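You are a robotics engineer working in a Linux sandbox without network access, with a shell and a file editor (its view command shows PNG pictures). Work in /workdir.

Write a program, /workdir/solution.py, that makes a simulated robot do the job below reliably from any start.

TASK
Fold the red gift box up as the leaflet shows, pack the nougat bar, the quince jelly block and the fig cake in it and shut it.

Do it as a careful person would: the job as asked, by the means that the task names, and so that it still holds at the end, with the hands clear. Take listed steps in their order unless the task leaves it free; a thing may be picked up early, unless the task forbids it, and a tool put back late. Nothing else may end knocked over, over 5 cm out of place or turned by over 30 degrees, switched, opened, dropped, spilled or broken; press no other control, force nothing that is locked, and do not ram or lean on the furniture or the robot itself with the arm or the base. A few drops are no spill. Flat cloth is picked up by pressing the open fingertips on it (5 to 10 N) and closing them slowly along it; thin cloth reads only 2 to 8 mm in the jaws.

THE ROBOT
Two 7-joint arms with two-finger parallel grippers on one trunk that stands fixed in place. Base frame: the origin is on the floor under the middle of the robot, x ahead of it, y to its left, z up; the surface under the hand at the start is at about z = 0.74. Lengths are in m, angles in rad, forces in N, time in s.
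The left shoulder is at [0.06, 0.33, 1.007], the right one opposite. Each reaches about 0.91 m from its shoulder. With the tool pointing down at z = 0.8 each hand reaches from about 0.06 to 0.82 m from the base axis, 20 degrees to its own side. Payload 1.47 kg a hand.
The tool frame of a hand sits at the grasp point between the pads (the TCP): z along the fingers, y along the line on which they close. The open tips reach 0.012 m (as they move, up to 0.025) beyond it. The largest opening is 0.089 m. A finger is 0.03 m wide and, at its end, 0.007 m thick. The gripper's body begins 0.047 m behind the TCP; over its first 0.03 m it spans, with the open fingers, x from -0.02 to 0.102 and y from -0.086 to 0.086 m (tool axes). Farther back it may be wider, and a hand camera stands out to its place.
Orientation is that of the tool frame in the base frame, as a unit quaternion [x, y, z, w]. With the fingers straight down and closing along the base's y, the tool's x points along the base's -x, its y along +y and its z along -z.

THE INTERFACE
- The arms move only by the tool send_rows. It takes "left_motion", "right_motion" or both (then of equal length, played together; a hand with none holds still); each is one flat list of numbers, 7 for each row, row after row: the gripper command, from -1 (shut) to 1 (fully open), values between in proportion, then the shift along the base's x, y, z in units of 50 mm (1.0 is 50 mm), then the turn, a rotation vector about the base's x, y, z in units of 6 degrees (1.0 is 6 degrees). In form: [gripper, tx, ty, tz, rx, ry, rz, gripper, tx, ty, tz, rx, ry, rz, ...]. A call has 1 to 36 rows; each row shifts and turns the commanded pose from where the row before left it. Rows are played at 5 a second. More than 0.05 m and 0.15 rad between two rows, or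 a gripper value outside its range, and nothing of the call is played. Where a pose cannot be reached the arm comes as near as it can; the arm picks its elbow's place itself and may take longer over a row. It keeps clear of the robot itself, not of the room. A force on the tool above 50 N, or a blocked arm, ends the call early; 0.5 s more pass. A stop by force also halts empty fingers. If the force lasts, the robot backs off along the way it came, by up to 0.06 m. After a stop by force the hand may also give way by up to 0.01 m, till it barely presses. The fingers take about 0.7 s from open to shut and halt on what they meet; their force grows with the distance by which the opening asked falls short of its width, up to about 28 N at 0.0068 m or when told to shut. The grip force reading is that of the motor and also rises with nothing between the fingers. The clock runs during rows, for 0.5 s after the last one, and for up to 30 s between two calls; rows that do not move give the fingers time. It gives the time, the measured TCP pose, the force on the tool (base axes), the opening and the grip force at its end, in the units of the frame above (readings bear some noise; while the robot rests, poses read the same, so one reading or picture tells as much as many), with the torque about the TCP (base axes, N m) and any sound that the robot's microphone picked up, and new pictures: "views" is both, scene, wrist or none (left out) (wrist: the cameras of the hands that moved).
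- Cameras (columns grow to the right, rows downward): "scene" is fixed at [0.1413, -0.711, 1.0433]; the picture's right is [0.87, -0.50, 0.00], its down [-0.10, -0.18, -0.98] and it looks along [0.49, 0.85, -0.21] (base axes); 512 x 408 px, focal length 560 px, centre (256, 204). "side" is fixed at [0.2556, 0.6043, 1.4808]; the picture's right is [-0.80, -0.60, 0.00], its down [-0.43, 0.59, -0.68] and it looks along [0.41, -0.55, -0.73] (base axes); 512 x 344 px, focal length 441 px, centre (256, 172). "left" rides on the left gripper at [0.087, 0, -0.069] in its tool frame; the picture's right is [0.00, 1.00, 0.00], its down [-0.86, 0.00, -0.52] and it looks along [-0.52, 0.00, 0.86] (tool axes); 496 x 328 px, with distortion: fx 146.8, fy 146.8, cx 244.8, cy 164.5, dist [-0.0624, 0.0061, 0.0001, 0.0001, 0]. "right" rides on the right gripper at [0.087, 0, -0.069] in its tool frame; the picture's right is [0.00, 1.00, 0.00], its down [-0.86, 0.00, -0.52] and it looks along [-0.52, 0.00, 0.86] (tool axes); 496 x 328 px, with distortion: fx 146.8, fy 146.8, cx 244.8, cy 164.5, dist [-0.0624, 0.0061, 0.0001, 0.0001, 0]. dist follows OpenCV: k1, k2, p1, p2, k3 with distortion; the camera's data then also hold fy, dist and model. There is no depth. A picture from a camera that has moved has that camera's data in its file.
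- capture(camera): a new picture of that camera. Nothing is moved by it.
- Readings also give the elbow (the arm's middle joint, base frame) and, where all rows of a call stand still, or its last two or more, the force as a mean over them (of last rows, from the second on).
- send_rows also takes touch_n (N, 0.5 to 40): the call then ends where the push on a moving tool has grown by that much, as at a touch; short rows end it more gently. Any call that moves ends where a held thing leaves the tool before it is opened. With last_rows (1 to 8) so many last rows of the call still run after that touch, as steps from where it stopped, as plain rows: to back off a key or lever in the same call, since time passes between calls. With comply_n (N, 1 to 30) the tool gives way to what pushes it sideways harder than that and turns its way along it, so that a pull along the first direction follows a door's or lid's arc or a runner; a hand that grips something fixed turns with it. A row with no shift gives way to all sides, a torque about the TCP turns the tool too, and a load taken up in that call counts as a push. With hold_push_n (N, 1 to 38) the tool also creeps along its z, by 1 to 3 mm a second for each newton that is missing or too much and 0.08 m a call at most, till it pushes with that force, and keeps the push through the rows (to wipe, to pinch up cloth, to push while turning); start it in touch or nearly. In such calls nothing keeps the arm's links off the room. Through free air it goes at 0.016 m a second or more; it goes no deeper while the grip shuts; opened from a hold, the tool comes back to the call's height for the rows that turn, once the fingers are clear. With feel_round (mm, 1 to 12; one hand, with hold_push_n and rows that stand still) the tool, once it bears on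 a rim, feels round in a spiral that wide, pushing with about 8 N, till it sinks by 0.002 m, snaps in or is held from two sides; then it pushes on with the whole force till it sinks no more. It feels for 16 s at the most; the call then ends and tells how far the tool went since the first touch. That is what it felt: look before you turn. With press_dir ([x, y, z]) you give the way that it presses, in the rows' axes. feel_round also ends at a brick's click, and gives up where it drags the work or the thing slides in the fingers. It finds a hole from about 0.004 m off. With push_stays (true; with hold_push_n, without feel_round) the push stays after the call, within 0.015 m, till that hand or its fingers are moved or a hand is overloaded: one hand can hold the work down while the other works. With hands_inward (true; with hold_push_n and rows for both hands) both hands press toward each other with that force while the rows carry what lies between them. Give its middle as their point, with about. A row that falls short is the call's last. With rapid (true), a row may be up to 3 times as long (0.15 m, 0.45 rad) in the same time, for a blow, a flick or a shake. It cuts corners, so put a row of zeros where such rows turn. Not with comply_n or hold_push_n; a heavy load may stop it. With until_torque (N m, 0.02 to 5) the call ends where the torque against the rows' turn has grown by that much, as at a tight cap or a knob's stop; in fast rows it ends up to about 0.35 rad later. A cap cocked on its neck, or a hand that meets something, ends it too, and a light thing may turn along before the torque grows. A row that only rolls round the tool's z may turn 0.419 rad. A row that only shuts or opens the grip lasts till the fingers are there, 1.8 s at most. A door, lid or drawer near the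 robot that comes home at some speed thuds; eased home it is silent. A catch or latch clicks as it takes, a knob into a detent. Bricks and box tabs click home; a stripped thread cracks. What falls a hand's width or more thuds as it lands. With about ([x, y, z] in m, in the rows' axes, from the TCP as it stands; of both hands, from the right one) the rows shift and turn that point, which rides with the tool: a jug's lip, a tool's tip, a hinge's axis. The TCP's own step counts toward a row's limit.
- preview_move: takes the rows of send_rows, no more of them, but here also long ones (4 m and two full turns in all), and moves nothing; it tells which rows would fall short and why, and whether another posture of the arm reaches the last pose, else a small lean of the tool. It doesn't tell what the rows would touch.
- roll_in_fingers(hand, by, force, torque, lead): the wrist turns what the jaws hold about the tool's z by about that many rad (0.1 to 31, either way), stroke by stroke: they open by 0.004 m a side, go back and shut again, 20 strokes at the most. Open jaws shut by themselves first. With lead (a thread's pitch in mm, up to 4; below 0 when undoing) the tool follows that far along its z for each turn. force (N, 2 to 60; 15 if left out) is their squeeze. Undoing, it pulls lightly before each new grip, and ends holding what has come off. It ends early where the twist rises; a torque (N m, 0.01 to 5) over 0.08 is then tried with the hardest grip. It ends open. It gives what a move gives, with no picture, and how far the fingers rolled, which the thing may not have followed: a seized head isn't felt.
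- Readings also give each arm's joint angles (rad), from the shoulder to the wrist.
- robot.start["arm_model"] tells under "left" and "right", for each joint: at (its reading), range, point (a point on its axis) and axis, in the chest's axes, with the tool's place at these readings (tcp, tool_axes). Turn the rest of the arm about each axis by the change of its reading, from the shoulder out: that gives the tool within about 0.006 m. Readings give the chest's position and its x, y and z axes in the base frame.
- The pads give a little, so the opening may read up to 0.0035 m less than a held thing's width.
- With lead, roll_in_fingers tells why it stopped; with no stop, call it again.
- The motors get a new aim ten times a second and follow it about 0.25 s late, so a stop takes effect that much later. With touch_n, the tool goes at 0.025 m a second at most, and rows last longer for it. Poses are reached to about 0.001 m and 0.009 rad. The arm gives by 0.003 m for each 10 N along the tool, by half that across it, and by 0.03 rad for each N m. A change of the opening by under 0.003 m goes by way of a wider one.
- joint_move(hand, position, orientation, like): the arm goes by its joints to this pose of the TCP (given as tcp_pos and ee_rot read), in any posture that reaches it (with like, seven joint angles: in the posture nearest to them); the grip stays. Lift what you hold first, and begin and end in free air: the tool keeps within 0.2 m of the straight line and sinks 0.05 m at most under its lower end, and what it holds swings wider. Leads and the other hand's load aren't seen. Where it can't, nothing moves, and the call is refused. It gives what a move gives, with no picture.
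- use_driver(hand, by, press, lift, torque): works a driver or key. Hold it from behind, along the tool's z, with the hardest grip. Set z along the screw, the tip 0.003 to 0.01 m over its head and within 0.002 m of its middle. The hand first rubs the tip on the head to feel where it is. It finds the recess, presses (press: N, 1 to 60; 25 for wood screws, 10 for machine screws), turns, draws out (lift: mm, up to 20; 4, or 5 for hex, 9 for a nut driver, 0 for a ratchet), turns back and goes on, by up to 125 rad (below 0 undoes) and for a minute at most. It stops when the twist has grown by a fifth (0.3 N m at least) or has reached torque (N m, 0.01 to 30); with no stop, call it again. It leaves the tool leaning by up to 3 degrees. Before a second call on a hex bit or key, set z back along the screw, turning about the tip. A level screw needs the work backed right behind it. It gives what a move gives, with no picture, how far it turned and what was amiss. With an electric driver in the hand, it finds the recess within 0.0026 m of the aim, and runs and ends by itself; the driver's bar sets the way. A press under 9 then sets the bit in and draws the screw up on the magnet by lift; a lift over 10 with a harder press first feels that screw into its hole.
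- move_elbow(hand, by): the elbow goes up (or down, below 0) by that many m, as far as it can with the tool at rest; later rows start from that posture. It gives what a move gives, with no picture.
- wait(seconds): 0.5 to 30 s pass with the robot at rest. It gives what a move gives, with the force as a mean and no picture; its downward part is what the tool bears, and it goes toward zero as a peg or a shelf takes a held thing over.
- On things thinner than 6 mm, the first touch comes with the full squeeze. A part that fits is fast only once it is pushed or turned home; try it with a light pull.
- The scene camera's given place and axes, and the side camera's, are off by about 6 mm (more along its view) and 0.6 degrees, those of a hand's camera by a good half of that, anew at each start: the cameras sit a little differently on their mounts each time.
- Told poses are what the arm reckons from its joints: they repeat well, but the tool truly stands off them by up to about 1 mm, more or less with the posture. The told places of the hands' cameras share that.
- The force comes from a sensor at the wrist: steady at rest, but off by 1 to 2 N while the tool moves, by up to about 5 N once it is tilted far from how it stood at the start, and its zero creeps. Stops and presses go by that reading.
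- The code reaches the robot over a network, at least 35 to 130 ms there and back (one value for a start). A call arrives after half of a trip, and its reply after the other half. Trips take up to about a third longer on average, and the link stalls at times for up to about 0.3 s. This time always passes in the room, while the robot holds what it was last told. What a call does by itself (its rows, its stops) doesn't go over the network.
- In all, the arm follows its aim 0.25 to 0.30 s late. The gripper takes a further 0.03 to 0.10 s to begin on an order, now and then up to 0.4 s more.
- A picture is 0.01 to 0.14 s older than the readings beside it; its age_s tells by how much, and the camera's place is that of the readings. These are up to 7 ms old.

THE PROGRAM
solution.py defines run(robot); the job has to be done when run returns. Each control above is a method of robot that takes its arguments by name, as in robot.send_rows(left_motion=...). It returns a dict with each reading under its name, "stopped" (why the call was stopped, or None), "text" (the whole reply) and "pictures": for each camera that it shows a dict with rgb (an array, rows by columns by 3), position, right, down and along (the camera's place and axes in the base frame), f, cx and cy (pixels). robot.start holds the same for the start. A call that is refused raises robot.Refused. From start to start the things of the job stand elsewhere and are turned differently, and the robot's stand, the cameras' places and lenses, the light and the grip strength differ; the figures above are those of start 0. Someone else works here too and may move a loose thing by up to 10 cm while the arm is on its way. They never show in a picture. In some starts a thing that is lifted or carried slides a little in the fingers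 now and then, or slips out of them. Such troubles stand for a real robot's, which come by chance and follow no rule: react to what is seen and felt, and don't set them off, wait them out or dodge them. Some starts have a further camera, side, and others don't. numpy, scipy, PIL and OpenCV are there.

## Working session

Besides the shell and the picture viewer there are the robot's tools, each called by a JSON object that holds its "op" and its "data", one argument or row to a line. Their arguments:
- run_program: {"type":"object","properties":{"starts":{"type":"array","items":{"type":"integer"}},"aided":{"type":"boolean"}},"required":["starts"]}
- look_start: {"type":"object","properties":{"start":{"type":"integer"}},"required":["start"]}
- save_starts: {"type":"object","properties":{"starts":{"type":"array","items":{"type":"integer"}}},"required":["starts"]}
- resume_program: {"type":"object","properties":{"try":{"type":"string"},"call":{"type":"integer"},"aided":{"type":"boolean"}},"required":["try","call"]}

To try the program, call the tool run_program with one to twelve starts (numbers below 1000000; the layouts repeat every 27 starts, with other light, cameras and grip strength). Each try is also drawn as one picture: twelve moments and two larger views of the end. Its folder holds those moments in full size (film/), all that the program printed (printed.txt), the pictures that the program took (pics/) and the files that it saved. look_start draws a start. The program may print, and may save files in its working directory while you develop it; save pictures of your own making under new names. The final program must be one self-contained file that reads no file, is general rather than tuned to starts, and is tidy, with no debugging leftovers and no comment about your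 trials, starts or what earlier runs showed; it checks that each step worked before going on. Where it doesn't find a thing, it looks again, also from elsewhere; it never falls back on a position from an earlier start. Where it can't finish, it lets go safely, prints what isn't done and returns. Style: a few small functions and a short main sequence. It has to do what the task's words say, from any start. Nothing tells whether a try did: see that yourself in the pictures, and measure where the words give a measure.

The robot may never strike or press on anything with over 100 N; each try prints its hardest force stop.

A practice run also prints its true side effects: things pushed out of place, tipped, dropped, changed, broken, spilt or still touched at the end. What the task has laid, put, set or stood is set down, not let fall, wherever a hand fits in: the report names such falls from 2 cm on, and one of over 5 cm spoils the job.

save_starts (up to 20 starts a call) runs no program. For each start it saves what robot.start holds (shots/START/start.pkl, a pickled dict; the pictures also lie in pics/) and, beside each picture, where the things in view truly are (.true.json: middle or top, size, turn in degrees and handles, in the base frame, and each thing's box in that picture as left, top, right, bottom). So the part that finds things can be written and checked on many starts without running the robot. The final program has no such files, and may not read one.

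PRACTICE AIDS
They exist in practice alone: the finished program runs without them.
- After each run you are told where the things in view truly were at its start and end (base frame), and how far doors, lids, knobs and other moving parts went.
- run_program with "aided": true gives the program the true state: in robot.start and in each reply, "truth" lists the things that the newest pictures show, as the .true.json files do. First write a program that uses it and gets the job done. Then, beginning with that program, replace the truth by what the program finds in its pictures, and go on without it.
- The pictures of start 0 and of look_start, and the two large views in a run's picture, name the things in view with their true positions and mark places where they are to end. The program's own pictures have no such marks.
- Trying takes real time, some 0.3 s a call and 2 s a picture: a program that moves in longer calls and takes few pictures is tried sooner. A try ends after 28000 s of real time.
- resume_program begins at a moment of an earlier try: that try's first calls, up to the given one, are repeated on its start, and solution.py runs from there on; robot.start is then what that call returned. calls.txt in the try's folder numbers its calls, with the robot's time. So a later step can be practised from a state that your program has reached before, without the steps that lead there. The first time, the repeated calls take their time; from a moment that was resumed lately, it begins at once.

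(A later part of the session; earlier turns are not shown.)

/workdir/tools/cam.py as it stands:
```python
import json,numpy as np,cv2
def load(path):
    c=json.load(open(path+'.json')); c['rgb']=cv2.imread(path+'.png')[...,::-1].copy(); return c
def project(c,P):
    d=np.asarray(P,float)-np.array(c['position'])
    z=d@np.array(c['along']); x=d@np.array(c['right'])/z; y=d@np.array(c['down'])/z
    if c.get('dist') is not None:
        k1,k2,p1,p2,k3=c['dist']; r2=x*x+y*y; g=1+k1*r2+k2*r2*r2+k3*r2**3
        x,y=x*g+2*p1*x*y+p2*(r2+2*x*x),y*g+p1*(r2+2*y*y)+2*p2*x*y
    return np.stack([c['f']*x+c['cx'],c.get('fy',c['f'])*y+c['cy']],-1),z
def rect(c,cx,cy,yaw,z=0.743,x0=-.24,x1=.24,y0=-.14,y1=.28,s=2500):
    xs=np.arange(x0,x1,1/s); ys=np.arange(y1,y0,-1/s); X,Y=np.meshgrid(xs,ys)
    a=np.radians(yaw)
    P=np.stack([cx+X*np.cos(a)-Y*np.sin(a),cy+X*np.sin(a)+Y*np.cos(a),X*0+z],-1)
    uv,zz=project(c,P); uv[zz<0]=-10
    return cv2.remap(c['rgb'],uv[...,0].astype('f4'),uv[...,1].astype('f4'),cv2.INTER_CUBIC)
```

View /workdir/view/a.png

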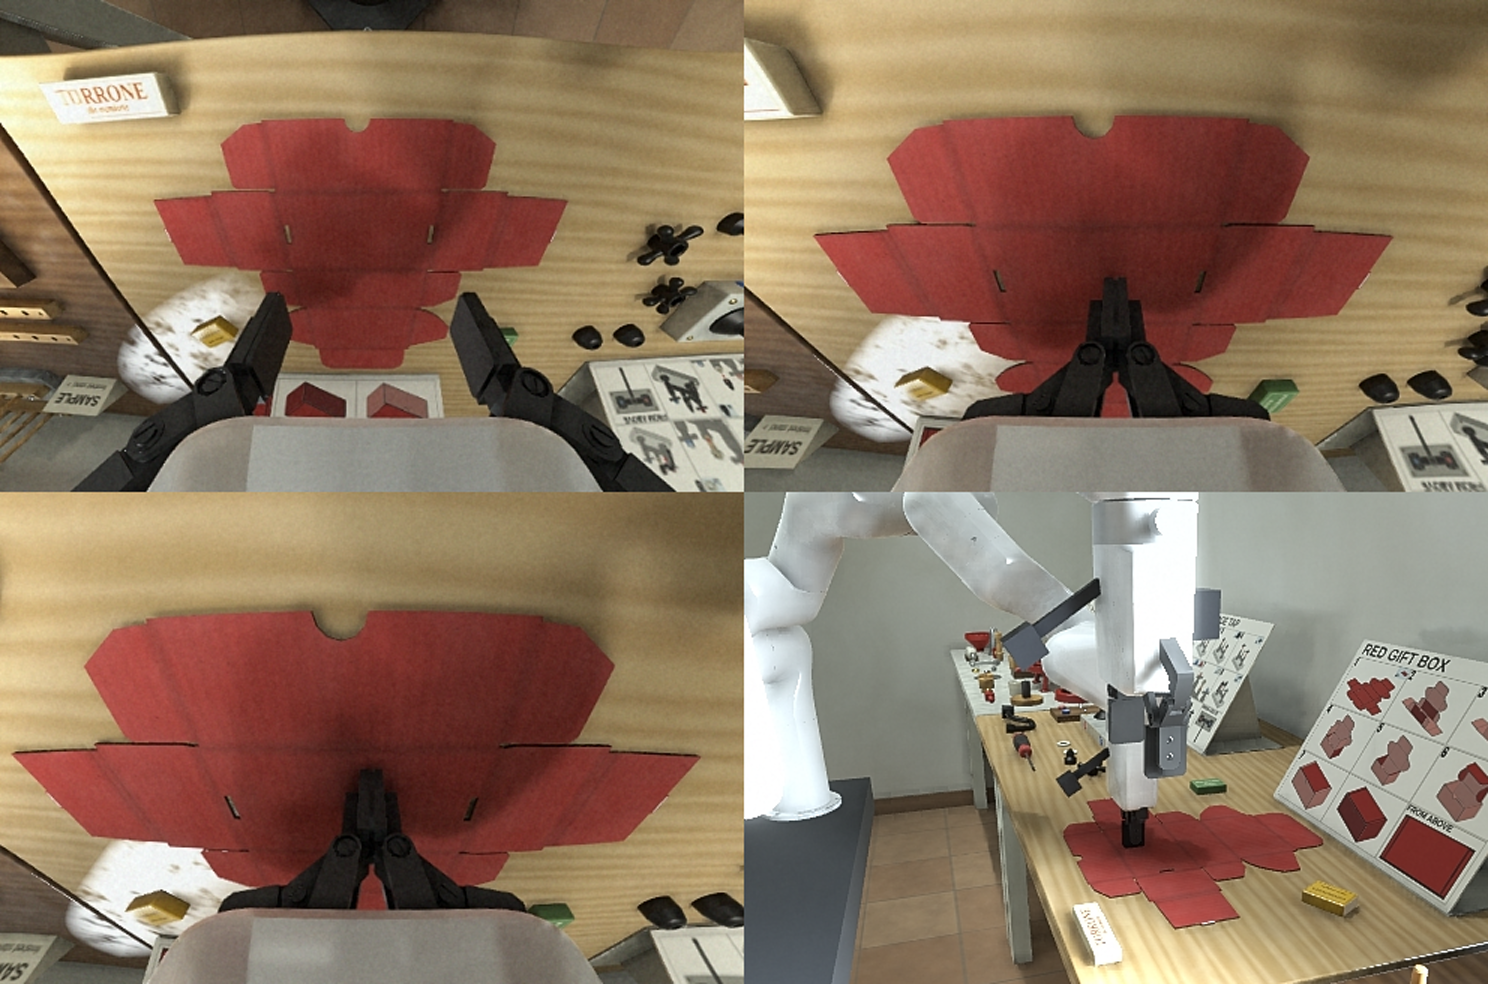

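View /workdir/view/b.png

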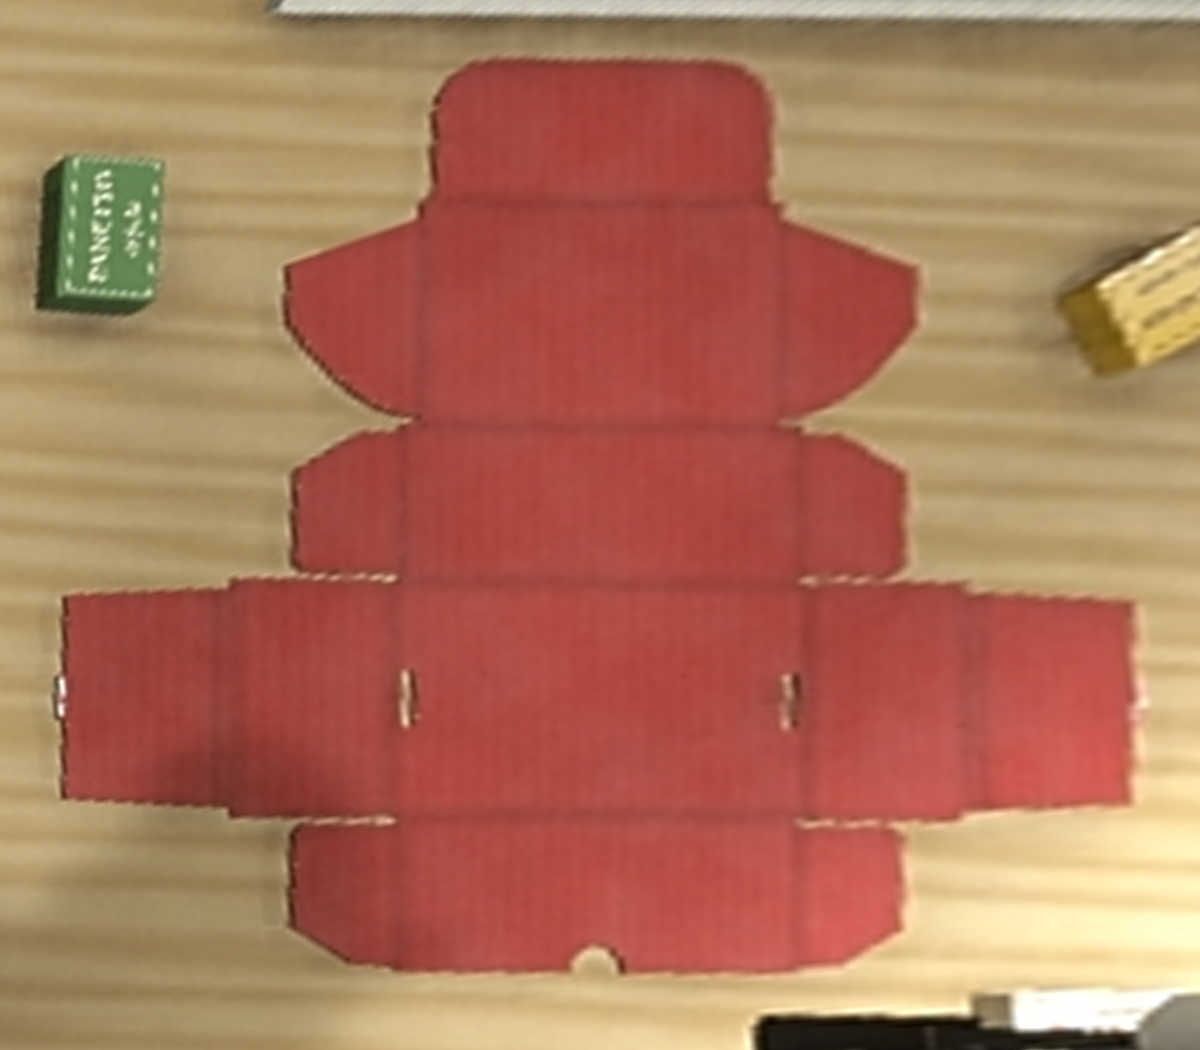

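```bash
cd /workdir; cat > tools/templ.py <<'E'
import sys,glob; sys.path.insert(0,'tools')
from cam import *
def truth(s):
    th={}
    for f in glob.glob(f'shots/{s}/pics/*.true.json'):
        for t in json.load(open(f))['things']: th.setdefault(t['name'],t)
    return th
def red(im):
    f=im.astype('f4')+3
    return np.clip((np.log(f[...,0]/f[...,1])-0.3)/0.7,0,1)
S=2000
ims=[]
import os
for s in range(27):
    b=truth(s)['red gift box']
    for cam in ['side','left','right']:
        if not os.path.exists(f'shots/{s}/pics/000_{cam}.png'): continue
        c=load(f'shots/{s}/pics/000_{cam}')
        ims.append((s,cam,rect(c,*b['centre'][:2],b['yaw'],z=0.7425,s=S)))
ref=np.median([red(i[2]) for i in ims],0).astype('f4')
for it in range(2):
    out=[];Hs=[]
    for s,cam,im in ims:
        if cam!='side': continue
        r=red(im)
        try: cc,H=cv2.findTransformECC(ref,r,np.eye(3,dtype='f4'),cv2.MOTION_HOMOGRAPHY,(3,60,1e-5),None,9)
        except Exception as e: continue
        if cc>0.96:
            out.append(cv2.warpPerspective(im,H,im.shape[1::-1],flags=cv2.INTER_CUBIC|cv2.WARP_INVERSE_MAP))
    print(len(out))
    break
avg=np.median(out,0).astype('u1')
np.save('view/avg.npy',avg)
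big=cv2.resize(avg,None,fx=1.5,fy=1.5,interpolation=cv2.INTER_CUBIC)
cv2.imwrite('view/a.png',big[...,::-1])
g=avg.astype('f4'); m=(g[...,1]<(np.median(g[400:600,400:560,1])+np.median(g[700:800,10:100,1]))/2).astype('u1')
n,l=cv2.connectedComponents(m); m=(l==l[560,480]).astype('u1')
cs,_=cv2.findContours(m,cv2.RETR_CCOMP,cv2.CHAIN_APPROX_NONE)
for c in cs:
    p=cv2.approxPolyDP(c,1.3,True)[:,0]
    print([(round(x/2-240,1),round(280-y/2,1)) for x,y in p.tolist()])
E
python3 tools/templ.py
```

```text
19
[(-53.5, 250.0), (-60.5, 245.5), (-65.5, 240.0), (-68.5, 231.0), (-69.0, 214.5), (-68.0, 212.5), (-69.0, 205.0), (-67.5, 198.5), (-73.0, 194.5), (-74.0, 189.5), (-78.0, 186.5), (-86.0, 184.5), (-113.5, 174.0), (-117.5, 173.5), (-119.0, 172.0), (-123.5, 171.0), (-126.5, 168.0), (-126.0, 145.5), (-123.0, 142.0), (-123.5, 141.5), (-110.0, 126.5), (-97.5, 116.0), (-86.0, 110.5), (-79.5, 110.0), (-78.5, 108.0), (-83.5, 104.5), (-97.0, 104.0), (-122.0, 89.0), (-123.0, 87.0), (-122.5, 81.0), (-123.5, 72.0), (-122.5, 69.5), (-122.5, 58.0), (-123.5, 52.5), (-121.5, 49.5), (-119.5, 48.5), (-121.0, 46.0), (-145.0, 46.0), (-149.0, 41.5), (-153.0, 42.0), (-157.0, 41.0), (-164.0, 41.5), (-182.5, 39.5), (-204.5, 39.0), (-212.0, 37.5), (-213.5, 33.5), (-212.5, 25.0), (-213.0, 15.0), (-212.0, 11.5), (-214.5, 6.0), (-212.5, 4.5), (-211.5, 0.0), (-212.0, -1.5), (-213.0, -1.5), (-213.0, -4.0), (-211.5, -5.5), (-211.5, -7.0), (-214.5, -11.0), (-213.5, -12.5), (-212.5, -22.5), (-213.5, -26.5), (-213.0, -41.5), (-206.5, -43.0), (-154.0, -45.0), (-148.0, -46.0), (-145.5, -49.5), (-119.5, -50.0), (-118.5, -51.5), (-121.0, -53.0), (-123.0, -56.5), (-123.0, -69.5), (-122.0, -71.0), (-123.0, -75.5), (-123.0, -88.0), (-122.0, -93.0), (-97.5, -107.5), (-84.0, -108.0), (-80.0, -110.5), (-12.5, -110.5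), (-10.5, -109.5), (-8.0, -103.0), (-4.5, -100.5), (1.5, -100.0), (6.0, -103.5), (10.0, -110.5), (31.0, -111.0), (34.5, -110.0), (41.0, -111.0), (78.5, -110.5), (82.5, -108.0), (91.5, -108.5), (96.5, -107.5), (121.0, -93.0), (121.5, -56.0), (118.0, -51.0), (120.0, -49.5), (143.0, -49.5), (145.0, -49.0), (148.0, -45.0), (155.5, -45.5), (167.5, -44.0), (175.0, -44.5), (187.0, -43.0), (197.0, -43.5), (211.0, -42.5), (210.5, -42.0), (212.0, -41.5), (212.5, -37.5), (212.0, -18.0), (213.0, -17.0), (212.0, -15.0), (213.5, -11.5), (213.5, -9.0), (211.5, -7.0), (211.5, -3.5), (212.5, -2.5), (211.5, 2.0), (212.0, 5.5), (213.5, 7.0), (212.5, 9.0), (213.0, 14.0), (212.0, 16.0), (213.0, 37.5), (211.0, 39.5), (147.5, 42.0), (144.5, 46.0), (117.5, 46.5), (117.0, 48.5), (120.5, 51.0), (121.5, 54.5), (121.5, 67.0), (120.5, 69.5), (121.5, 72.0), (121.0, 89.0), (119.0, 91.0), (111.0, 94.5), (96.5, 104.0), (81.5, 105.0), (78.0, 108.0), (77.0, 107.5), (76.0, 108.5), (76.5, 110.5), (80.5, 111.5), (83.5, 111.0), (89.0, 115.0), (92.0, 115.5), (98.0, 119.0), (109.5, 128.5), (123.0, 144.0), (125.5, 151.0), (125.5, 169.0), (120.0, 173.5), (112.0, 175.5), (109.0, 177.5), (106.5, 177.5), (102.5, 179.5), (99.5, 179.5), (98.0, 181.0), (86.5, 185.0), (84.0, 185.0), (81.0, 187.0), (75.0, 188.0), (72.5, 190.0), (71.0, 196.5), (66.5, 198.0), (67.0, 229.0), (66.0, 230.0), (66.0, 235.5), (63.0, 240.5), (62.5, 244.5), (60.0, 247.0), (58.0, 247.0), (54.5, 249.5), (44.0, 252.0), (29.0, 252.0), (26.5, 251.0), (25.0, 252.0), (15.5, 251.5), (13.0, 252.5), (-4.0, 251.5), (-16.5, 252.5), (-18.0, 251.5), (-20.5, 252.0), (-26.0, 251.0), (-37.0, 252.0)]
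[(80.5, -50.5), (81.5, -48.5), (88.0, -50.0), (87.0, -51.5), (81.5, -51.5)]
[(-88.0, -50.5), (-85.5, -48.5), (-82.0, -49.5), (-82.5, -51.0), (-85.0, -52.0)]
[(75.0, -11.5), (76.0, -11.5)]
[(-76.5, -7.0), (-75.0, -9.5), (-77.0, -11.0), (-78.0, -8.0)]
[(-76.0, 7.5), (-75.0, 6.5), (-76.0, 3.5), (-75.0, -3.0), (-77.0, -7.0), (-78.0, -5.0), (-78.0, 6.0)]
[(75.5, 9.0), (77.0, 5.0), (76.5, -3.0), (77.5, -4.0), (76.5, -10.0), (75.0, -11.5), (73.0, -6.0), (73.0, -1.0), (74.0, 0.0), (73.0, 2.0), (74.0, 8.0)]
[(-86.5, 46.5), (-83.5, 47.0), (-82.5, 45.5), (-84.0, 44.5)]
[(80.5, 46.5), (82.5, 48.5), (85.5, 47.5), (83.5, 45.0), (81.5, 45.0)]
[(124.5, 169.0), (125.5, 169.0)]
```

View /workdir/view/a.png

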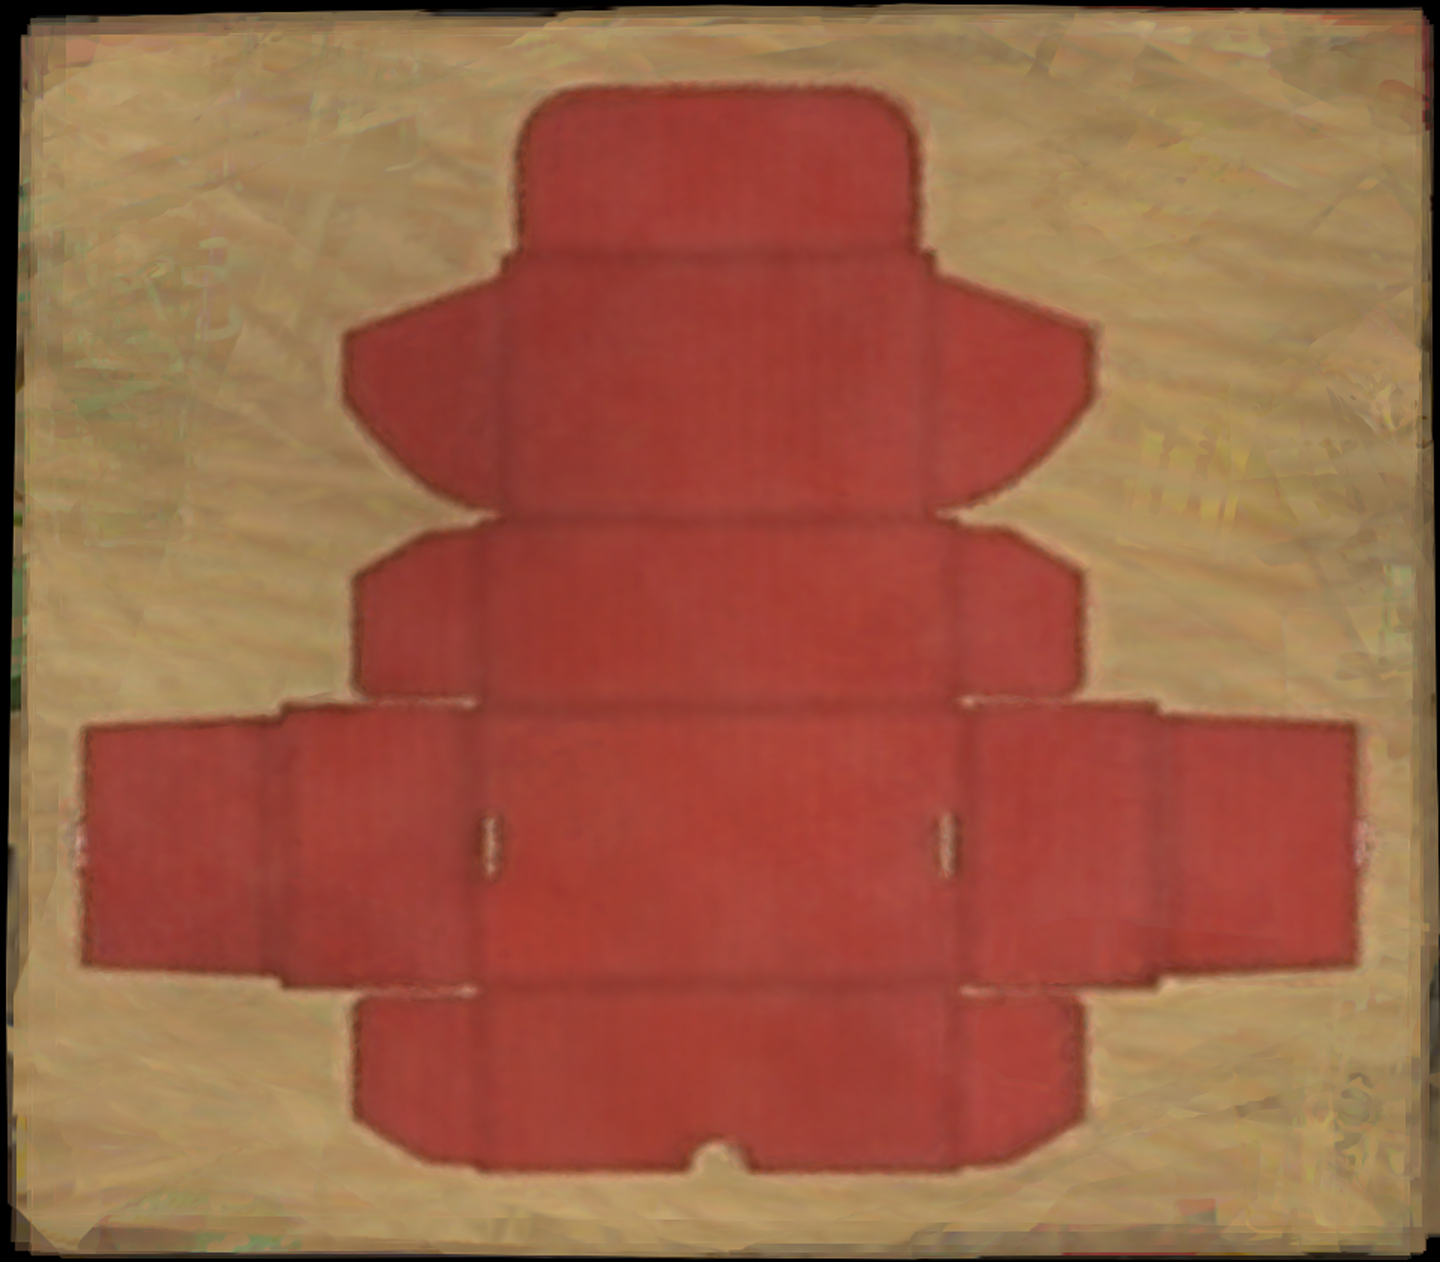

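```bash
cd /workdir; mkdir -p dev; cat > dev/lib.py <<'E'
import numpy as np, pickle
from scipy.spatial.transform import Rotation as Rot, Slerp
HANDS=('left','right')
def unit(v): v=np.asarray(v,float); return v/np.linalg.norm(v)
def tool(z,x):
    z=unit(z); x=np.asarray(x,float); x=unit(x-z*(x@z))
    return Rot.from_matrix(np.column_stack([x,np.cross(z,x),z]))
class Bot:
    def __init__(s,robot):
        s.robot=robot; s.r=robot.start; s.cmd={}; s.grip={}; s.T={}; s.n=0
        for h in HANDS:
            s.sync(h); s.grip[h]=-1 if s.r[h+'_finger_gap']<0.003 else s.r[h+'_finger_gap']/0.0889*2-1
        s.note(s.r)
    def note(s,r):
        for t in r.get('truth') or []: s.T[t['name'].replace('red gift box ','')]=t
    def meas(s,h): return np.array(s.r[h+'_tcp_pos']),Rot.from_quat(s.r[h+'_ee_rot'])
    def sync(s,h): s.cmd[h]=s.meas(h)
    def force(s,h): return np.array(s.r.get(h+'_mean force') or s.r[h+'_wrist_force'])
    def rows(s,h,way,step,turn):
        p,R=s.cmd[h]; out=[]
        for q,Q in way:
            d=q-p; w=(Q*R.inv()).as_rotvec()
            n=int(max(1,np.ceil(np.linalg.norm(d)/step-1e-6),np.ceil(np.linalg.norm(w)/turn-1e-6)))
            out+=[(d/n,w/n)]*n; p,R=q,Q
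        return out
    def go(s,h,way,grip=None,step=0.03,turn=0.13,rest=0,**kw):
        if isinstance(way,tuple): way=[way]
        if grip is not None: s.grip[h]=grip
        rows=s.rows(h,way,step,turn)+[(np.zeros(3),np.zeros(3))]*rest
        for i in range(0,len(rows),36):
            flat=[float(x) for d,w in rows[i:i+36] for x in (s.grip[h],*(d/0.05),*(w/np.radians(6)))]
            k=dict(kw)
            if i+36<len(rows): k.pop('views',None)
            s.r=s.robot.send_rows(**{h+'_motion':flat},**k); s.note(s.r); s.n+=1
            if s.r['stopped']:
                print('  STOP',h,s.r['stopped'][:150]); s.sync(h); return False
        if way: s.cmd[h]=way[-1]
        if 'hold_push_n' in kw or 'comply_n' in kw: s.sync(h)
        err=s.meas(h)[0]-s.cmd[h][0]
        if np.linalg.norm(err)>0.004: print('  OFF',h,np.round(err*1000,1), s.r['text'].split('\n')[0:1], [l for l in s.r['text'].split('\n') if ':' not in l[:32]])
        return True
    def look(s,*cams):
        out=[]
        for c in cams:
            r=s.robot.capture(camera=c); s.note(r); out.append(r['pictures'][c])
        return out
    def angles(s,*cams):
        s.T={}
        s.look(*(cams or ('scene',)))
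        b=s.T.get('red gift box')
        o=f"box {b['centre']} {b['yaw']} t{b['tilt']} | " if b else ''
        return o+', '.join(f"{''.join(w[0] for w in n.split())}={t['now']:.0f}" for n,t in sorted(s.T.items()) if 'now' in t and abs(t['now'])>=1)
    def state(s,h):
        p,R=s.meas(h)
        return f"err {np.round((p-s.cmd[h][0])*1000,1)} F {s.force(h)}"
class Frame:
    def __init__(s,x,y,yaw,z=0.74):
        s.o=np.array([x,y,z]); s.R=Rot.from_euler('z',yaw,degrees=True)
    def p(s,q): return s.o+s.R.apply(np.asarray(q,float)/1000)
    def v(s,q): return s.R.apply(np.asarray(q,float))
    def inv(s,p): return s.R.inv().apply(p-s.o)*1000
    def pose(s,q,z,x,at=(0,0,25)):
        R=s.R*tool(z,x)
        return s.p(q)-R.apply(np.asarray(at,float)/1000),R
def sd(a): return np.sin(np.radians(a))
def cd(a): return np.cos(np.radians(a))
E
cat > solution.py <<'E'
import sys; sys.path.insert(0,'/workdir/dev')
from lib import *
def run(robot):
    b=Bot(robot); t=b.T['red gift box']; B=Frame(*t['centre'][:2],t['yaw'])
    zl=(sd(35),0,-cd(35)); xl=(0,-1,0)
    b.go('left',B.pose((-50,10,80),zl,xl),grip=-1); print(b.state('left'))
    b.go('left',B.pose((-50,10,12),zl,xl)); print(b.state('left'))
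    b.go('left',B.pose((-50,10,0),zl,xl),touch_n=3); print(b.state('left'))
    b.go('left',[],rest=3,hold_push_n=12,push_stays=True,press_dir=[0,0,-1]); print(b.state('left'))
    z=(0,0,-1); x=(0,-1,0); at=(-15,0,25)
    P=lambda y,h: B.pose((45,y,h),z,x,at)
    b.go('right',P(-116,80),grip=-1); print(b.state('right'))
    b.go('right',P(-116,6)); print(b.state('right'))
    b.go('right',P(-116,-4),touch_n=2,step=0.002); print(b.state('right'))
    loc=lambda: np.round(B.inv(b.meas('right')[0]+b.meas('right')[1].apply(np.array(at)/1000)),1)
    print(loc()); z0=loc()[2]
    b.go('right',P(-116,z0+1.0)); print(b.state('right'),loc())
    for y in np.arange(-111,-105,0.5):
        b.go('right',P(y,z0+1.0),rest=2); print(y,b.state('right'),loc())
        if abs(b.force('right')[0])>3: break
    L=-46.5-y
    print(b.angles())
    for a in [2,5,10,15,20,30,40,50,60]:
        b.go('right',P(-46.5-L*cd(a)-1.5*sd(a),z0+1+L*sd(a)),rest=2,step=0.004); print(a,b.state('right'),loc(),b.angles())
    for y in [-70,-60,-50]:
        b.go('right',P(y,45),rest=2,step=0.004); print(y,b.state('right'),loc(),b.angles())
    b.go('right',P(-120,45),rest=2,step=0.01); print(b.angles())
    robot.wait(seconds=10); print(b.angles())
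    for y in [-40,-30,-20]:
        b.go('right',P(y,40),rest=2,step=0.005); print(y,b.state('right'),loc(),b.angles())
        b.go('right',P(-110,40),rest=2,step=0.01); print(b.angles())
    robot.wait(seconds=20); print(b.angles())
E
```

```text
(no output)
```

{"op": "run_program", "data": {
  "starts": [2],
  "aided": true
}}

```text
start 2: the program ran to its end; ended at 100 s after 59 calls; force stops 0; side effects: gift box is still touched; picture: runs/004_start2/film.png
truly, at the start (base frame, m): red gift box middle [0.569, -0.012, 0.741], turned -90.0 degrees; nougat bar middle [0.437, -0.216, 0.748], turned 90.0 degrees; red gift box inside top [0.573, -0.012, 0.743], turned -90.0 degrees; quince jelly block middle [0.728, -0.229, 0.748], turned 119.0 degrees; fig cake middle [0.751, 0.193, 0.748], turned -3.0 degrees; long peg middle [0.619, -0.5, 0.798], turned 90.0 degrees; short peg middle [0.571, -0.5, 0.778], turned 90.0 degrees; long peg middle [0.619, -0.536, 0.798], turned 90.0 degrees; short peg middle [0.571, -0.536, 0.778], turned 90.0 degrees; red gift box right inner wall middle [0.568, -0.196, 0.741], turned to -0.0 degrees (shut 90.0, open 0.0); long peg middle [0.619, -0.572, 0.798], turned 90.0 degrees; red gift box left front ear middle [0.493, 0.088, 0.741], turned to -0.0 degrees (shut 90.0, open 0.0); short peg middle [0.571, -0.572, 0.778], turned 90.0 degrees; red gift box right wall top middle [0.568, -0.162, 0.741], turned to -0.0 degrees (shut 90.0, open 0.0); red gift box left inner wall middle [0.569, 0.172, 0.741], turned to -0.0 degrees (shut 90.0, open 0.0); red gift box left wall top middle [0.569, 0.138, 0.741], turned to -0.0 degrees (shut 90.0, open 0.0)
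truly, at the end (base frame, m): red gift box middle [0.571, -0.013, 0.741], turned -90.0 degrees; nougat bar middle [0.437, -0.216, 0.748], turned 90.0 degrees; red gift box inside top [0.575, -0.013, 0.743], turned -90.0 degrees; quince jelly block middle [0.728, -0.229, 0.748], turned 119.0 degrees; fig cake middle [0.751, 0.193, 0.748], turned -3.0 degrees; red gift box left outer wall middle [0.57, 0.102, 0.742], turned to 0.0 degrees (shut 90.0, open 0.0); red gift box left back ear middle [0.647, 0.088, 0.742], turned to 0.0 degrees (shut 90.0, open 0.0); red gift box left wall top middle [0.57, 0.137, 0.742], turned to -0.0 degrees (shut 90.0, open 0.0); red gift box front wall middle [0.493, -0.013, 0.742], turned to 0.9 degrees (shut 90.0, open 0.0); red gift box left front ear middle [0.494, 0.087, 0.742], turned to 0.0 degrees (shut 90.0, open 0.0); red gift box back wall middle [0.649, -0.012, 0.741], turned to 0.0 degrees (shut 90.0, open 0.0); red gift box right front ear middle [0.495, -0.113, 0.742], turned to 0.0 degrees (shut 90.0, open 0.0); red gift box left inner wall middle [0.57, 0.171, 0.742], turned to -0.0 degrees (shut 90.0, open 0.0); red gift box left lid wing middle [0.724, 0.083, 0.741], turned to 0.0 degrees (shut 90.0, open 0.0); red gift box right outer wall middle [0.571, -0.128, 0.741], turned to -0.0 degrees (shut 90.0, open 0.0); red gift box lid middle [0.725, -0.012, 0.742], turned to -0.0 degrees (shut 90.0, open 0.0)
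truly, parts that move: red gift box right inner wall turns from 90 (shut) to 0 (open) degrees: -0 at the start, -0 to -0 on the way, -0 at the end; red gift box left front ear turns from 90 (shut) to 0 (open) degrees: -0 at the start, -0 to -0 on the way, 0 at the end; red gift box right wall top turns from 90 (shut) to 0 (open) degrees: -0 at the start, -0 to -0 on the way, -0 at the end; red gift box left inner wall turns from 90 (shut) to 0 (open) degrees: -0 at the start, -0 to -0 on the way, -0 at the end; red gift box left wall top turns from 90 (shut) to 0 (open) degrees: -0 at the start, -0 to -0 on the way, -0 at the end; red gift box left outer wall turns from 90 (shut) to 0 (open) degrees: -0 at the start, -0 to -0 on the way, 0 at the end; red gift box left back ear turns from 90 (shut) to 0 (open) degrees: 0 at the start, 0 to 0 on the way, 0 at the end; red gift box back wall turns from 90 (shut) to 0 (open) degrees: -0 at the start, -0 to -0 on the way, 0 at the end
6  0.25] [  44.9 -111.     0.7]
-110.5 err [ 0.3 -0.1  0.4] F [ 0.07 -0.16  0.33] [  45.1 -110.2    0.7]
-110.0 err [ 0.4  0.2 -0.2] F [-0.39 -0.08  0.48] [ 4.480e+01 -1.096e+02  1.000e-01]
-109.5 err [ 0.2  0.  -0.1] F [-1.26  0.11  0.39] [  45.  -109.4    0.2]
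-109.0 err [-0.2 -0.2 -0.1] F [-1.23 -0.25  0.08] [  45.2 -109.3    0.2]
-108.5 err [-0.2  0.   0.1] F [-2.53 -1.05  0.61] [  45.1 -108.8    0.3]
-108.0 err [-0.6  0.   0.1] F [-2.6  -1.06  0.63] [  45.1 -108.7    0.3]
-107.5 err [-0.2 -0.3 -0.1] F [-3.09 -1.37  0.81] [ 4.540e+01 -1.078e+02  1.000e-01]
box [0.57, -0.013, 0.741] -90.0 t0 | 
2 err [ 0.1 -0.4 -0.8] F [-2.34 -1.29 -0.58] [  45.5 -107.5    1.5] box [0.57, -0.013, 0.741] -90.0 t0 | fw=1
5 err [ 0.3 -0.3 -1.1] F [-2.51 -1.38 -0.27] [  45.3 -107.2    4.4] box [0.571, -0.013, 0.741] -90.0 t0 | fw=4
10 err [ 0.9  0.3 -0.1] F [0.03 0.13 0.07] [  44.7 -105.9   10.8] box [0.571, -0.013, 0.741] -90.0 t0 | fw=1
15 err [ 0.6  0.1 -0.5] F [-0.16 -0.13 -0.02] [  44.9 -105.2   15.6] box [0.571, -0.013, 0.741] -90.0 t0 | fw=1
20 err [ 0.4  0.6 -0.4] F [-0.21 -0.17  0.11] [  44.4 -103.9   20.8] box [0.571, -0.013, 0.741] -90.0 t0 | fw=1
30 err [0.4 0.  0.1] F [0.13 0.03 0.14] [ 45.  -99.7  30.9] box [0.571, -0.013, 0.741] -90.0 t0 | fw=1
40 err [ 0.1  0.1 -0.1] F [ 0.13 -0.21  0.16] [ 44.9 -94.1  39.4] box [0.571, -0.013, 0.741] -90.0 t0 | fw=1
50 err [ 0.5 -0.1 -0.5] F [-0.1  -0.33  0.2 ] [ 45.1 -86.4  46.5] box [0.571, -0.013, 0.741] -90.0 t0 | fw=1
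60 err [ 0.7  0.  -0.5] F [-0.26 -0.07  0.22] [ 45.  -77.6  52.6] box [0.571, -0.013, 0.741] -90.0 t0 | fw=1
-70 err [ 1.  -0.2 -0.4] F [-0.11  0.32  0.31] [ 45.2 -69.   44.6] box [0.571, -0.013, 0.741] -90.0 t0 | fw=1
-60 err [ 0.6  0.  -0.6] F [ 0.07 -0.16  0.46] [ 45.  -59.4  44.4] box [0.571, -0.013, 0.741] -90.0 t0 | fw=1
-50 err [ 0.2  0.1 -1. ] F [0.06 0.12 0.26] [ 44.9 -49.8  44. ] box [0.571, -0.013, 0.741] -90.0 t0 | fw=1
box [0.571, -0.013, 0.741] -90.0 t0 | fw=1
box [0.571, -0.013, 0.741] -90.0 t0 | fw=1
-40 err [ 0.1 -0.3 -0.9] F [-0.16 -0.16  0.18] [ 45.3 -39.9  39.1] box [0.571, -0.013, 0.741] -90.0 t0 | fw=1
box [0.571, -0.013, 0.741] -90.0 t0 | fw=1
-30 err [-0.3  0.1 -0.3] F [-0.21 -0.14  0.21] [ 44.9 -30.3  39.7] box [0.571, -0.013, 0.741] -90.0 t0 | fw=1
box [0.571, -0.013, 0.741] -90.0 t0 | fw=1
-20 err [ 0.8 -0.1 -0.5] F [-0.13 -0.04  0.14] [ 45.1 -19.2  39.5] box [0.571, -0.013, 0.741] -90.0 t0 | fw=1
box [0.571, -0.013, 0.741] -90.0 t0 | fw=1
box [0.571, -0.013, 0.741] -90.0 t0 |
```

```bash
cd /workdir; head -16 runs/004_start2/printed.txt | cut -c1-250
```

```text
err [-0.1  1.   0.2] F [0.5 0.4 0.3]
err [-0.2 -0.1  0.2] F [0.4 0.1 0.4]
  STOP left stopped in row 1 (left hand): the force on the tool changed by as much as was asked; the commanded pose now lies on the row's line, as far along as th
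err [0. 0. 0.] F [0.3 0.5 0.9]
err [0. 0. 0.] F [-1.63  1.94  9.25]
err [ 0.  -0.2  0.8] F [-0.2 -0.1  0.1]
err [-0.2 -0.3  0.1] F [ 0.1 -0.1  0. ]
  STOP right stopped in row 5 (right hand): the force on the tool changed by as much as was asked; the commanded pose now lies on the row's line, as far along as t
err [0. 0. 0.] F [0.1 0.1 0. ]
[  45.  -116.8   -0.7]
err [ 0.2  0.3 -0.2] F [-0.2 -0.1  0.2] [ 4.470e+01 -1.158e+02  1.000e-01]
-111.0 err [0.  0.1 0.4] F [ 0.17 -0.06  0.25] [  44.9 -111.     0.7]
-110.5 err [ 0.3 -0.1  0.4] F [ 0.07 -0.16  0.33] [  45.1 -110.2    0.7]
-110.0 err [ 0.4  0.2 -0.2] F [-0.39 -0.08  0.48] [ 4.480e+01 -1.096e+02  1.000e-01]
-109.5 err [ 0.2  0.  -0.1] F [-1.26  0.11  0.39] [  45.  -109.4    0.2]
-109.0 err [-0.2 -0.2 -0.1] F [-1.23 -0.25  0.08] [  45.2 -109.3    0.2]
```

View /workdir/runs/004_start2/film/03_35s.png

```text
The path /workdir/runs/004_start2/film/03_35s.png does not exist. Please provide a valid path.
```

```bash
cd /workdir; ls runs/004_start2/film
```

```text
00_0s.png
01_16s.png
02_24s.png
03_28s.png
04_33s.png
05_36s.png
06_42s.png
07_46s.png
08_61s.png
09_71s.png
10_79s.png
11_100s.png
```

```bash
cd /workdir; cat > solution.py <<'E'
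import sys; sys.path.insert(0,'/workdir/dev')
from lib import *
def run(robot):
    b=Bot(robot); t=b.T['red gift box']; B=Frame(*t['centre'][:2],t['yaw'])
    zl=(sd(35),0,-cd(35)); xl=(0,-1,0)
    b.go('left',B.pose((-50,10,80),zl,xl),grip=-1)
    b.go('left',B.pose((-50,10,12),zl,xl))
    b.go('left',B.pose((-50,10,0),zl,xl),touch_n=3)
    b.go('left',[],rest=3,hold_push_n=20,push_stays=True,press_dir=[0,0,-1]); print(b.state('left'))
    z=(0,0,-1); x=(0,-1,0); at=(-15,0,25)
    P=lambda y,h: B.pose((45,y,h),z,x,at)
    b.go('right',P(-116,80),grip=-1)
    b.go('right',P(-116,6))
    b.go('right',P(-116,-4),touch_n=2,step=0.002)
    loc=lambda: np.round(B.inv(b.meas('right')[0]+b.meas('right')[1].apply(np.array(at)/1000)),1).tolist()
    print(loc()); z0=loc()[2]
    b.go('right',P(-114,z0+1.0)); print(b.state('right'),loc())
    b.go('right',P(-104,z0+1.0),touch_n=1.5,step=0.002); print(b.state('right'),loc())
    b.go('right',[],rest=3,hold_push_n=2.5,press_dir=[1,0,0]); print(b.state('right'),loc(),b.state('left'))
    for i in range(4):
        p,R=b.cmd['right']
        b.go('right',(p+[0,0,0.008],R),step=0.001,hold_push_n=2.5,press_dir=[1,0,0]); print(b.state('right'),loc(),b.angles())
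    for y in [-70,-60,-50]:
        b.go('right',P(y,40),rest=2,step=0.004); print(y,b.state('right'),loc(),b.angles())
    b.go('right',P(-120,40),rest=2,step=0.01); print(b.angles())
    robot.wait(seconds=10); print(b.angles())
    for y in [-40,-30,-20]:
        b.go('right',P(y,40),rest=2,step=0.005); print(y,b.state('right'),loc(),b.angles())
        b.go('right',P(-110,40),rest=2,step=0.01); print(b.angles())
    robot.wait(seconds=20); print(b.angles())
E
```

```text
(no output)
```

{"op": "run_program", "data": {
  "starts": [2],
  "aided": true
}}

```text
start 2: the program ran to its end; ended at 89 s after 42 calls; force stops 0; side effects: gift box is still touched; picture: runs/005_start2/film.png
truly, at the start (base frame, m): red gift box middle [0.569, -0.012, 0.741], turned -90.0 degrees; nougat bar middle [0.437, -0.216, 0.748], turned 90.0 degrees; red gift box inside top [0.573, -0.012, 0.743], turned -90.0 degrees; quince jelly block middle [0.728, -0.229, 0.748], turned 119.0 degrees; fig cake middle [0.751, 0.193, 0.748], turned -3.0 degrees; long peg middle [0.619, -0.5, 0.798], turned 90.0 degrees; short peg middle [0.571, -0.5, 0.778], turned 90.0 degrees; long peg middle [0.619, -0.536, 0.798], turned 90.0 degrees; short peg middle [0.571, -0.536, 0.778], turned 90.0 degrees; red gift box right inner wall middle [0.568, -0.196, 0.741], turned to -0.0 degrees (shut 90.0, open 0.0); long peg middle [0.619, -0.572, 0.798], turned 90.0 degrees; red gift box left front ear middle [0.493, 0.088, 0.741], turned to -0.0 degrees (shut 90.0, open 0.0); short peg middle [0.571, -0.572, 0.778], turned 90.0 degrees; red gift box right wall top middle [0.568, -0.162, 0.741], turned to -0.0 degrees (shut 90.0, open 0.0); red gift box left inner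 wall middle [0.569, 0.172, 0.741], turned to -0.0 degrees (shut 90.0, open 0.0); red gift box left wall top middle [0.569, 0.138, 0.741], turned to -0.0 degrees (shut 90.0, open 0.0)
truly, at the end (base frame, m): red gift box middle [0.571, -0.014, 0.741], turned -90.0 degrees; nougat bar middle [0.437, -0.216, 0.748], turned 90.0 degrees; red gift box inside top [0.575, -0.014, 0.743], turned -90.0 degrees; quince jelly block middle [0.728, -0.229, 0.748], turned 119.0 degrees; fig cake middle [0.751, 0.193, 0.748], turned -3.0 degrees; red gift box left outer wall middle [0.571, 0.101, 0.742], turned to 0.1 degrees (shut 90.0, open 0.0); red gift box left back ear middle [0.648, 0.086, 0.742], turned to 0.1 degrees (shut 90.0, open 0.0); red gift box left wall top middle [0.571, 0.136, 0.742], turned to -0.0 degrees (shut 90.0, open 0.0); red gift box front wall middle [0.494, -0.014, 0.742], turned to 0.8 degrees (shut 90.0, open 0.0); red gift box back wall middle [0.649, -0.014, 0.741], turned to 0.0 degrees (shut 90.0, open 0.0); red gift box left front ear middle [0.495, 0.086, 0.742], turned to 0.0 degrees (shut 90.0, open 0.0); red gift box right front ear middle [0.495, -0.114, 0.742], turned to -0.0 degrees (shut 90.0, open 0.0); red gift box left inner wall middle [0.571, 0.17, 0.742], turned to -0.0 degrees (shut 90.0, open 0.0); red gift box left lid wing middle [0.725, 0.081, 0.741], turned to 0.0 degrees (shut 90.0, open 0.0); red gift box lid middle [0.726, -0.014, 0.742], turned to -0.0 degrees (shut 90.0, open 0.0); red gift box right outer wall middle [0.571, -0.129, 0.741], turned to -0.0 degrees (shut 90.0, open 0.0)
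truly, parts that move: red gift box right inner wall turns from 90 (shut) to 0 (open) degrees: -0 at the start, -0 to -0 on the way, -0 at the end; red gift box left front ear turns from 90 (shut) to 0 (open) degrees: -0 at the start, -0 to -0 on the way, 0 at the end; red gift box right wall top turns from 90 (shut) to 0 (open) degrees: -0 at the start, -0 to -0 on the way, -0 at the end; red gift box left inner wall turns from 90 (shut) to 0 (open) degrees: -0 at the start, -0 to -0 on the way, -0 at the end; red gift box left wall top turns from 90 (shut) to 0 (open) degrees: -0 at the start, -0 to -0 on the way, -0 at the end; red gift box left outer wall turns from 90 (shut) to 0 (open) degrees: -0 at the start, -0 to 0.1 on the way, 0.1 at the end; red gift box left back ear turns from 90 (shut) to 0 (open) degrees: 0 at the start, 0 to 0.1 on the way, 0.1 at the end; red gift box back wall turns from 90 (shut) to 0 (open) degrees: -0 at the start, -0 to -0 on the way, 0 at the end
  STOP left stopped in row 1 (left hand): the force on the tool changed by as much as was asked; the commanded pose now lies on the row's line, as far along as th
err [0. 0. 0.] F [-3.39  3.31 13.56]
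  STOP right stopped in row 5 (right hand): the force on the tool changed by as much as was asked; the commanded pose now lies on the row's line, as far along as t
[44.9, -115.9, -0.8]
err [-0.1 -0.7 -0.7] F [ 0.2 -0.2  0.2] [45.7, -114.2, -0.5]
  STOP right stopped in row 4 (right hand): the force on the tool changed by as much as was asked; the commanded pose now lies on the row's line, as far along as t
err [0. 0. 0.] F [-0.1 -0.1  0.2] [45.4, -110.2, -0.5]
err [0. 0. 0.] F [-1.54  0.01  0.48] [45.1, -108.4, -0.2] err [ 1.2 -0.8  0.1] F [-4.36  3.62 20.03]
err [0. 0. 0.] F [-0.2  0.3  0.2] [44.8, -106.5, 7.4] box [0.571, -0.013, 0.741] -90.0 t0 | 
err [0. 0. 0.] F [-0.1  0.4  0.1] [45.0, -99.3, 15.2] box [0.571, -0.013, 0.741] -90.0 t0 | 
err [0. 0. 0.] F [ 0.4 -0.4  0.4] [45.2, -90.5, 23.5] box [0.571, -0.013, 0.741] -90.0 t0 | 
err [0. 0. 0.] F [0.  0.2 0.2] [45.8, -82.3, 31.5] box [0.571, -0.013, 0.741] -90.0 t0 | 
-70 err [-0.6  0.4  0.1] F [-0.12 -0.08  0.  ] [44.6, -70.7, 40.1] box [0.571, -0.013, 0.741] -90.0 t0 | 
-60 err [-0.8  0.2 -0.2] F [-0.12 -0.19  0.12] [44.8, -60.9, 39.8] box [0.571, -0.013, 0.741] -90.0 t0 | 
-50 err [-0.8  0.7  0. ] F [ 0.01  0.08 -0.05] [44.3, -50.9, 40.0] box [0.571, -0.013, 0.741] -90.0 t0 | 
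box [0.571, -0.013, 0.741] -90.0 t0 | 
box [0.571, -0.013, 0.741] -90.0 t0 | 
-40 err [-0.4  0.6 -0.4] F [-0.02 -0.02  0.16] [44.4, -40.5, 39.6] box [0.571, -0.013, 0.741] -90.0 t0 | 
box [0.571, -0.013, 0.741] -90.0 t0 | 
-30 err [-0.9  0.7  0. ] F [-0.12 -0.03  0.07] [44.3, -31.0, 40.0] box [0.571, -0.013, 0.741] -90.0 t0 | 
box [0.571, -0.013, 0.741] -90.0 t0 | 
-20 err [-1.2  0.4  0.1] F [-0.04 -0.31  0.14] [44.6, -21.3, 40.1] box [0.571, -0.014, 0.741] -90.0 t0 | 
box [0.571, -0.014, 0.741] -90.0 t0 | 
box [0.571, -0.014, 0.741] -90.0 t0 |
```

```bash
cd /workdir; cat > solution.py <<'E'
import sys; sys.path.insert(0,'/workdir/dev')
from lib import *
def run(robot):
    b=Bot(robot); W=Frame(0.46,0.27,0)
    b.go('right',(np.array([0.42,-0.3,1.0]),b.cmd['right'][1]))
    def probe(R,name,g=-1):
        at=np.array([0,0,0.025]); 
        P=lambda h:(W.p((0,0,h))-R.apply(at),R)
        b.go('left',P(50),grip=g); b.go('left',P(25))
        b.go('left',P(-20),touch_n=2,step=0.003)
        b.go('left',[],rest=3,hold_push_n=2,press_dir=[0,0,-1],push_stays=True); b.r=robot.wait(seconds=0.5)
        p,Q=b.meas('left'); n=Q.inv().apply([0,0,-1])
        print(name,'n',np.round(n,3).tolist(),'h',round((p[2]-0.74)*1000,1),'F',b.force('left'),b.r['left_ft_torque'],b.r['left_finger_gap'])
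        b.go('left',(p+[0,0,0.04],Q))
    D=tool((0,0,-1),(-1,0,0))
    for a in [0,10,20,30,45,-10,-20,-30]:
        probe(Rot.from_euler('y',a,degrees=True)*D,f'y{a}')
    for a in [-10,-20,-30,-45,-55,20]:
        probe(Rot.from_euler('x',a,degrees=True)*D,f'x{a}')
    b.go('left',(np.array([0.5,0.05,0.9]),D))
    R=tool((0,1,-0.3),(0,0,1))
    b.go('right',(np.array([0.5,-0.12,0.88]),R),grip=1,views='both')
    b.go('left',(np.array([0.5,-0.06,0.97]),D),views='both'); b.look('right')
    b.go('left',(np.array([0.5,-0.06,0.97]),tool((0,0,-1),(0,1,0))),views='both'); b.look('right')
    b.go('left',[],grip=0,rest=4); b.look('right','scene')
    b.go('left',[],grip=1,rest=4); b.look('right','scene')
E
```

```text
(no output)
```

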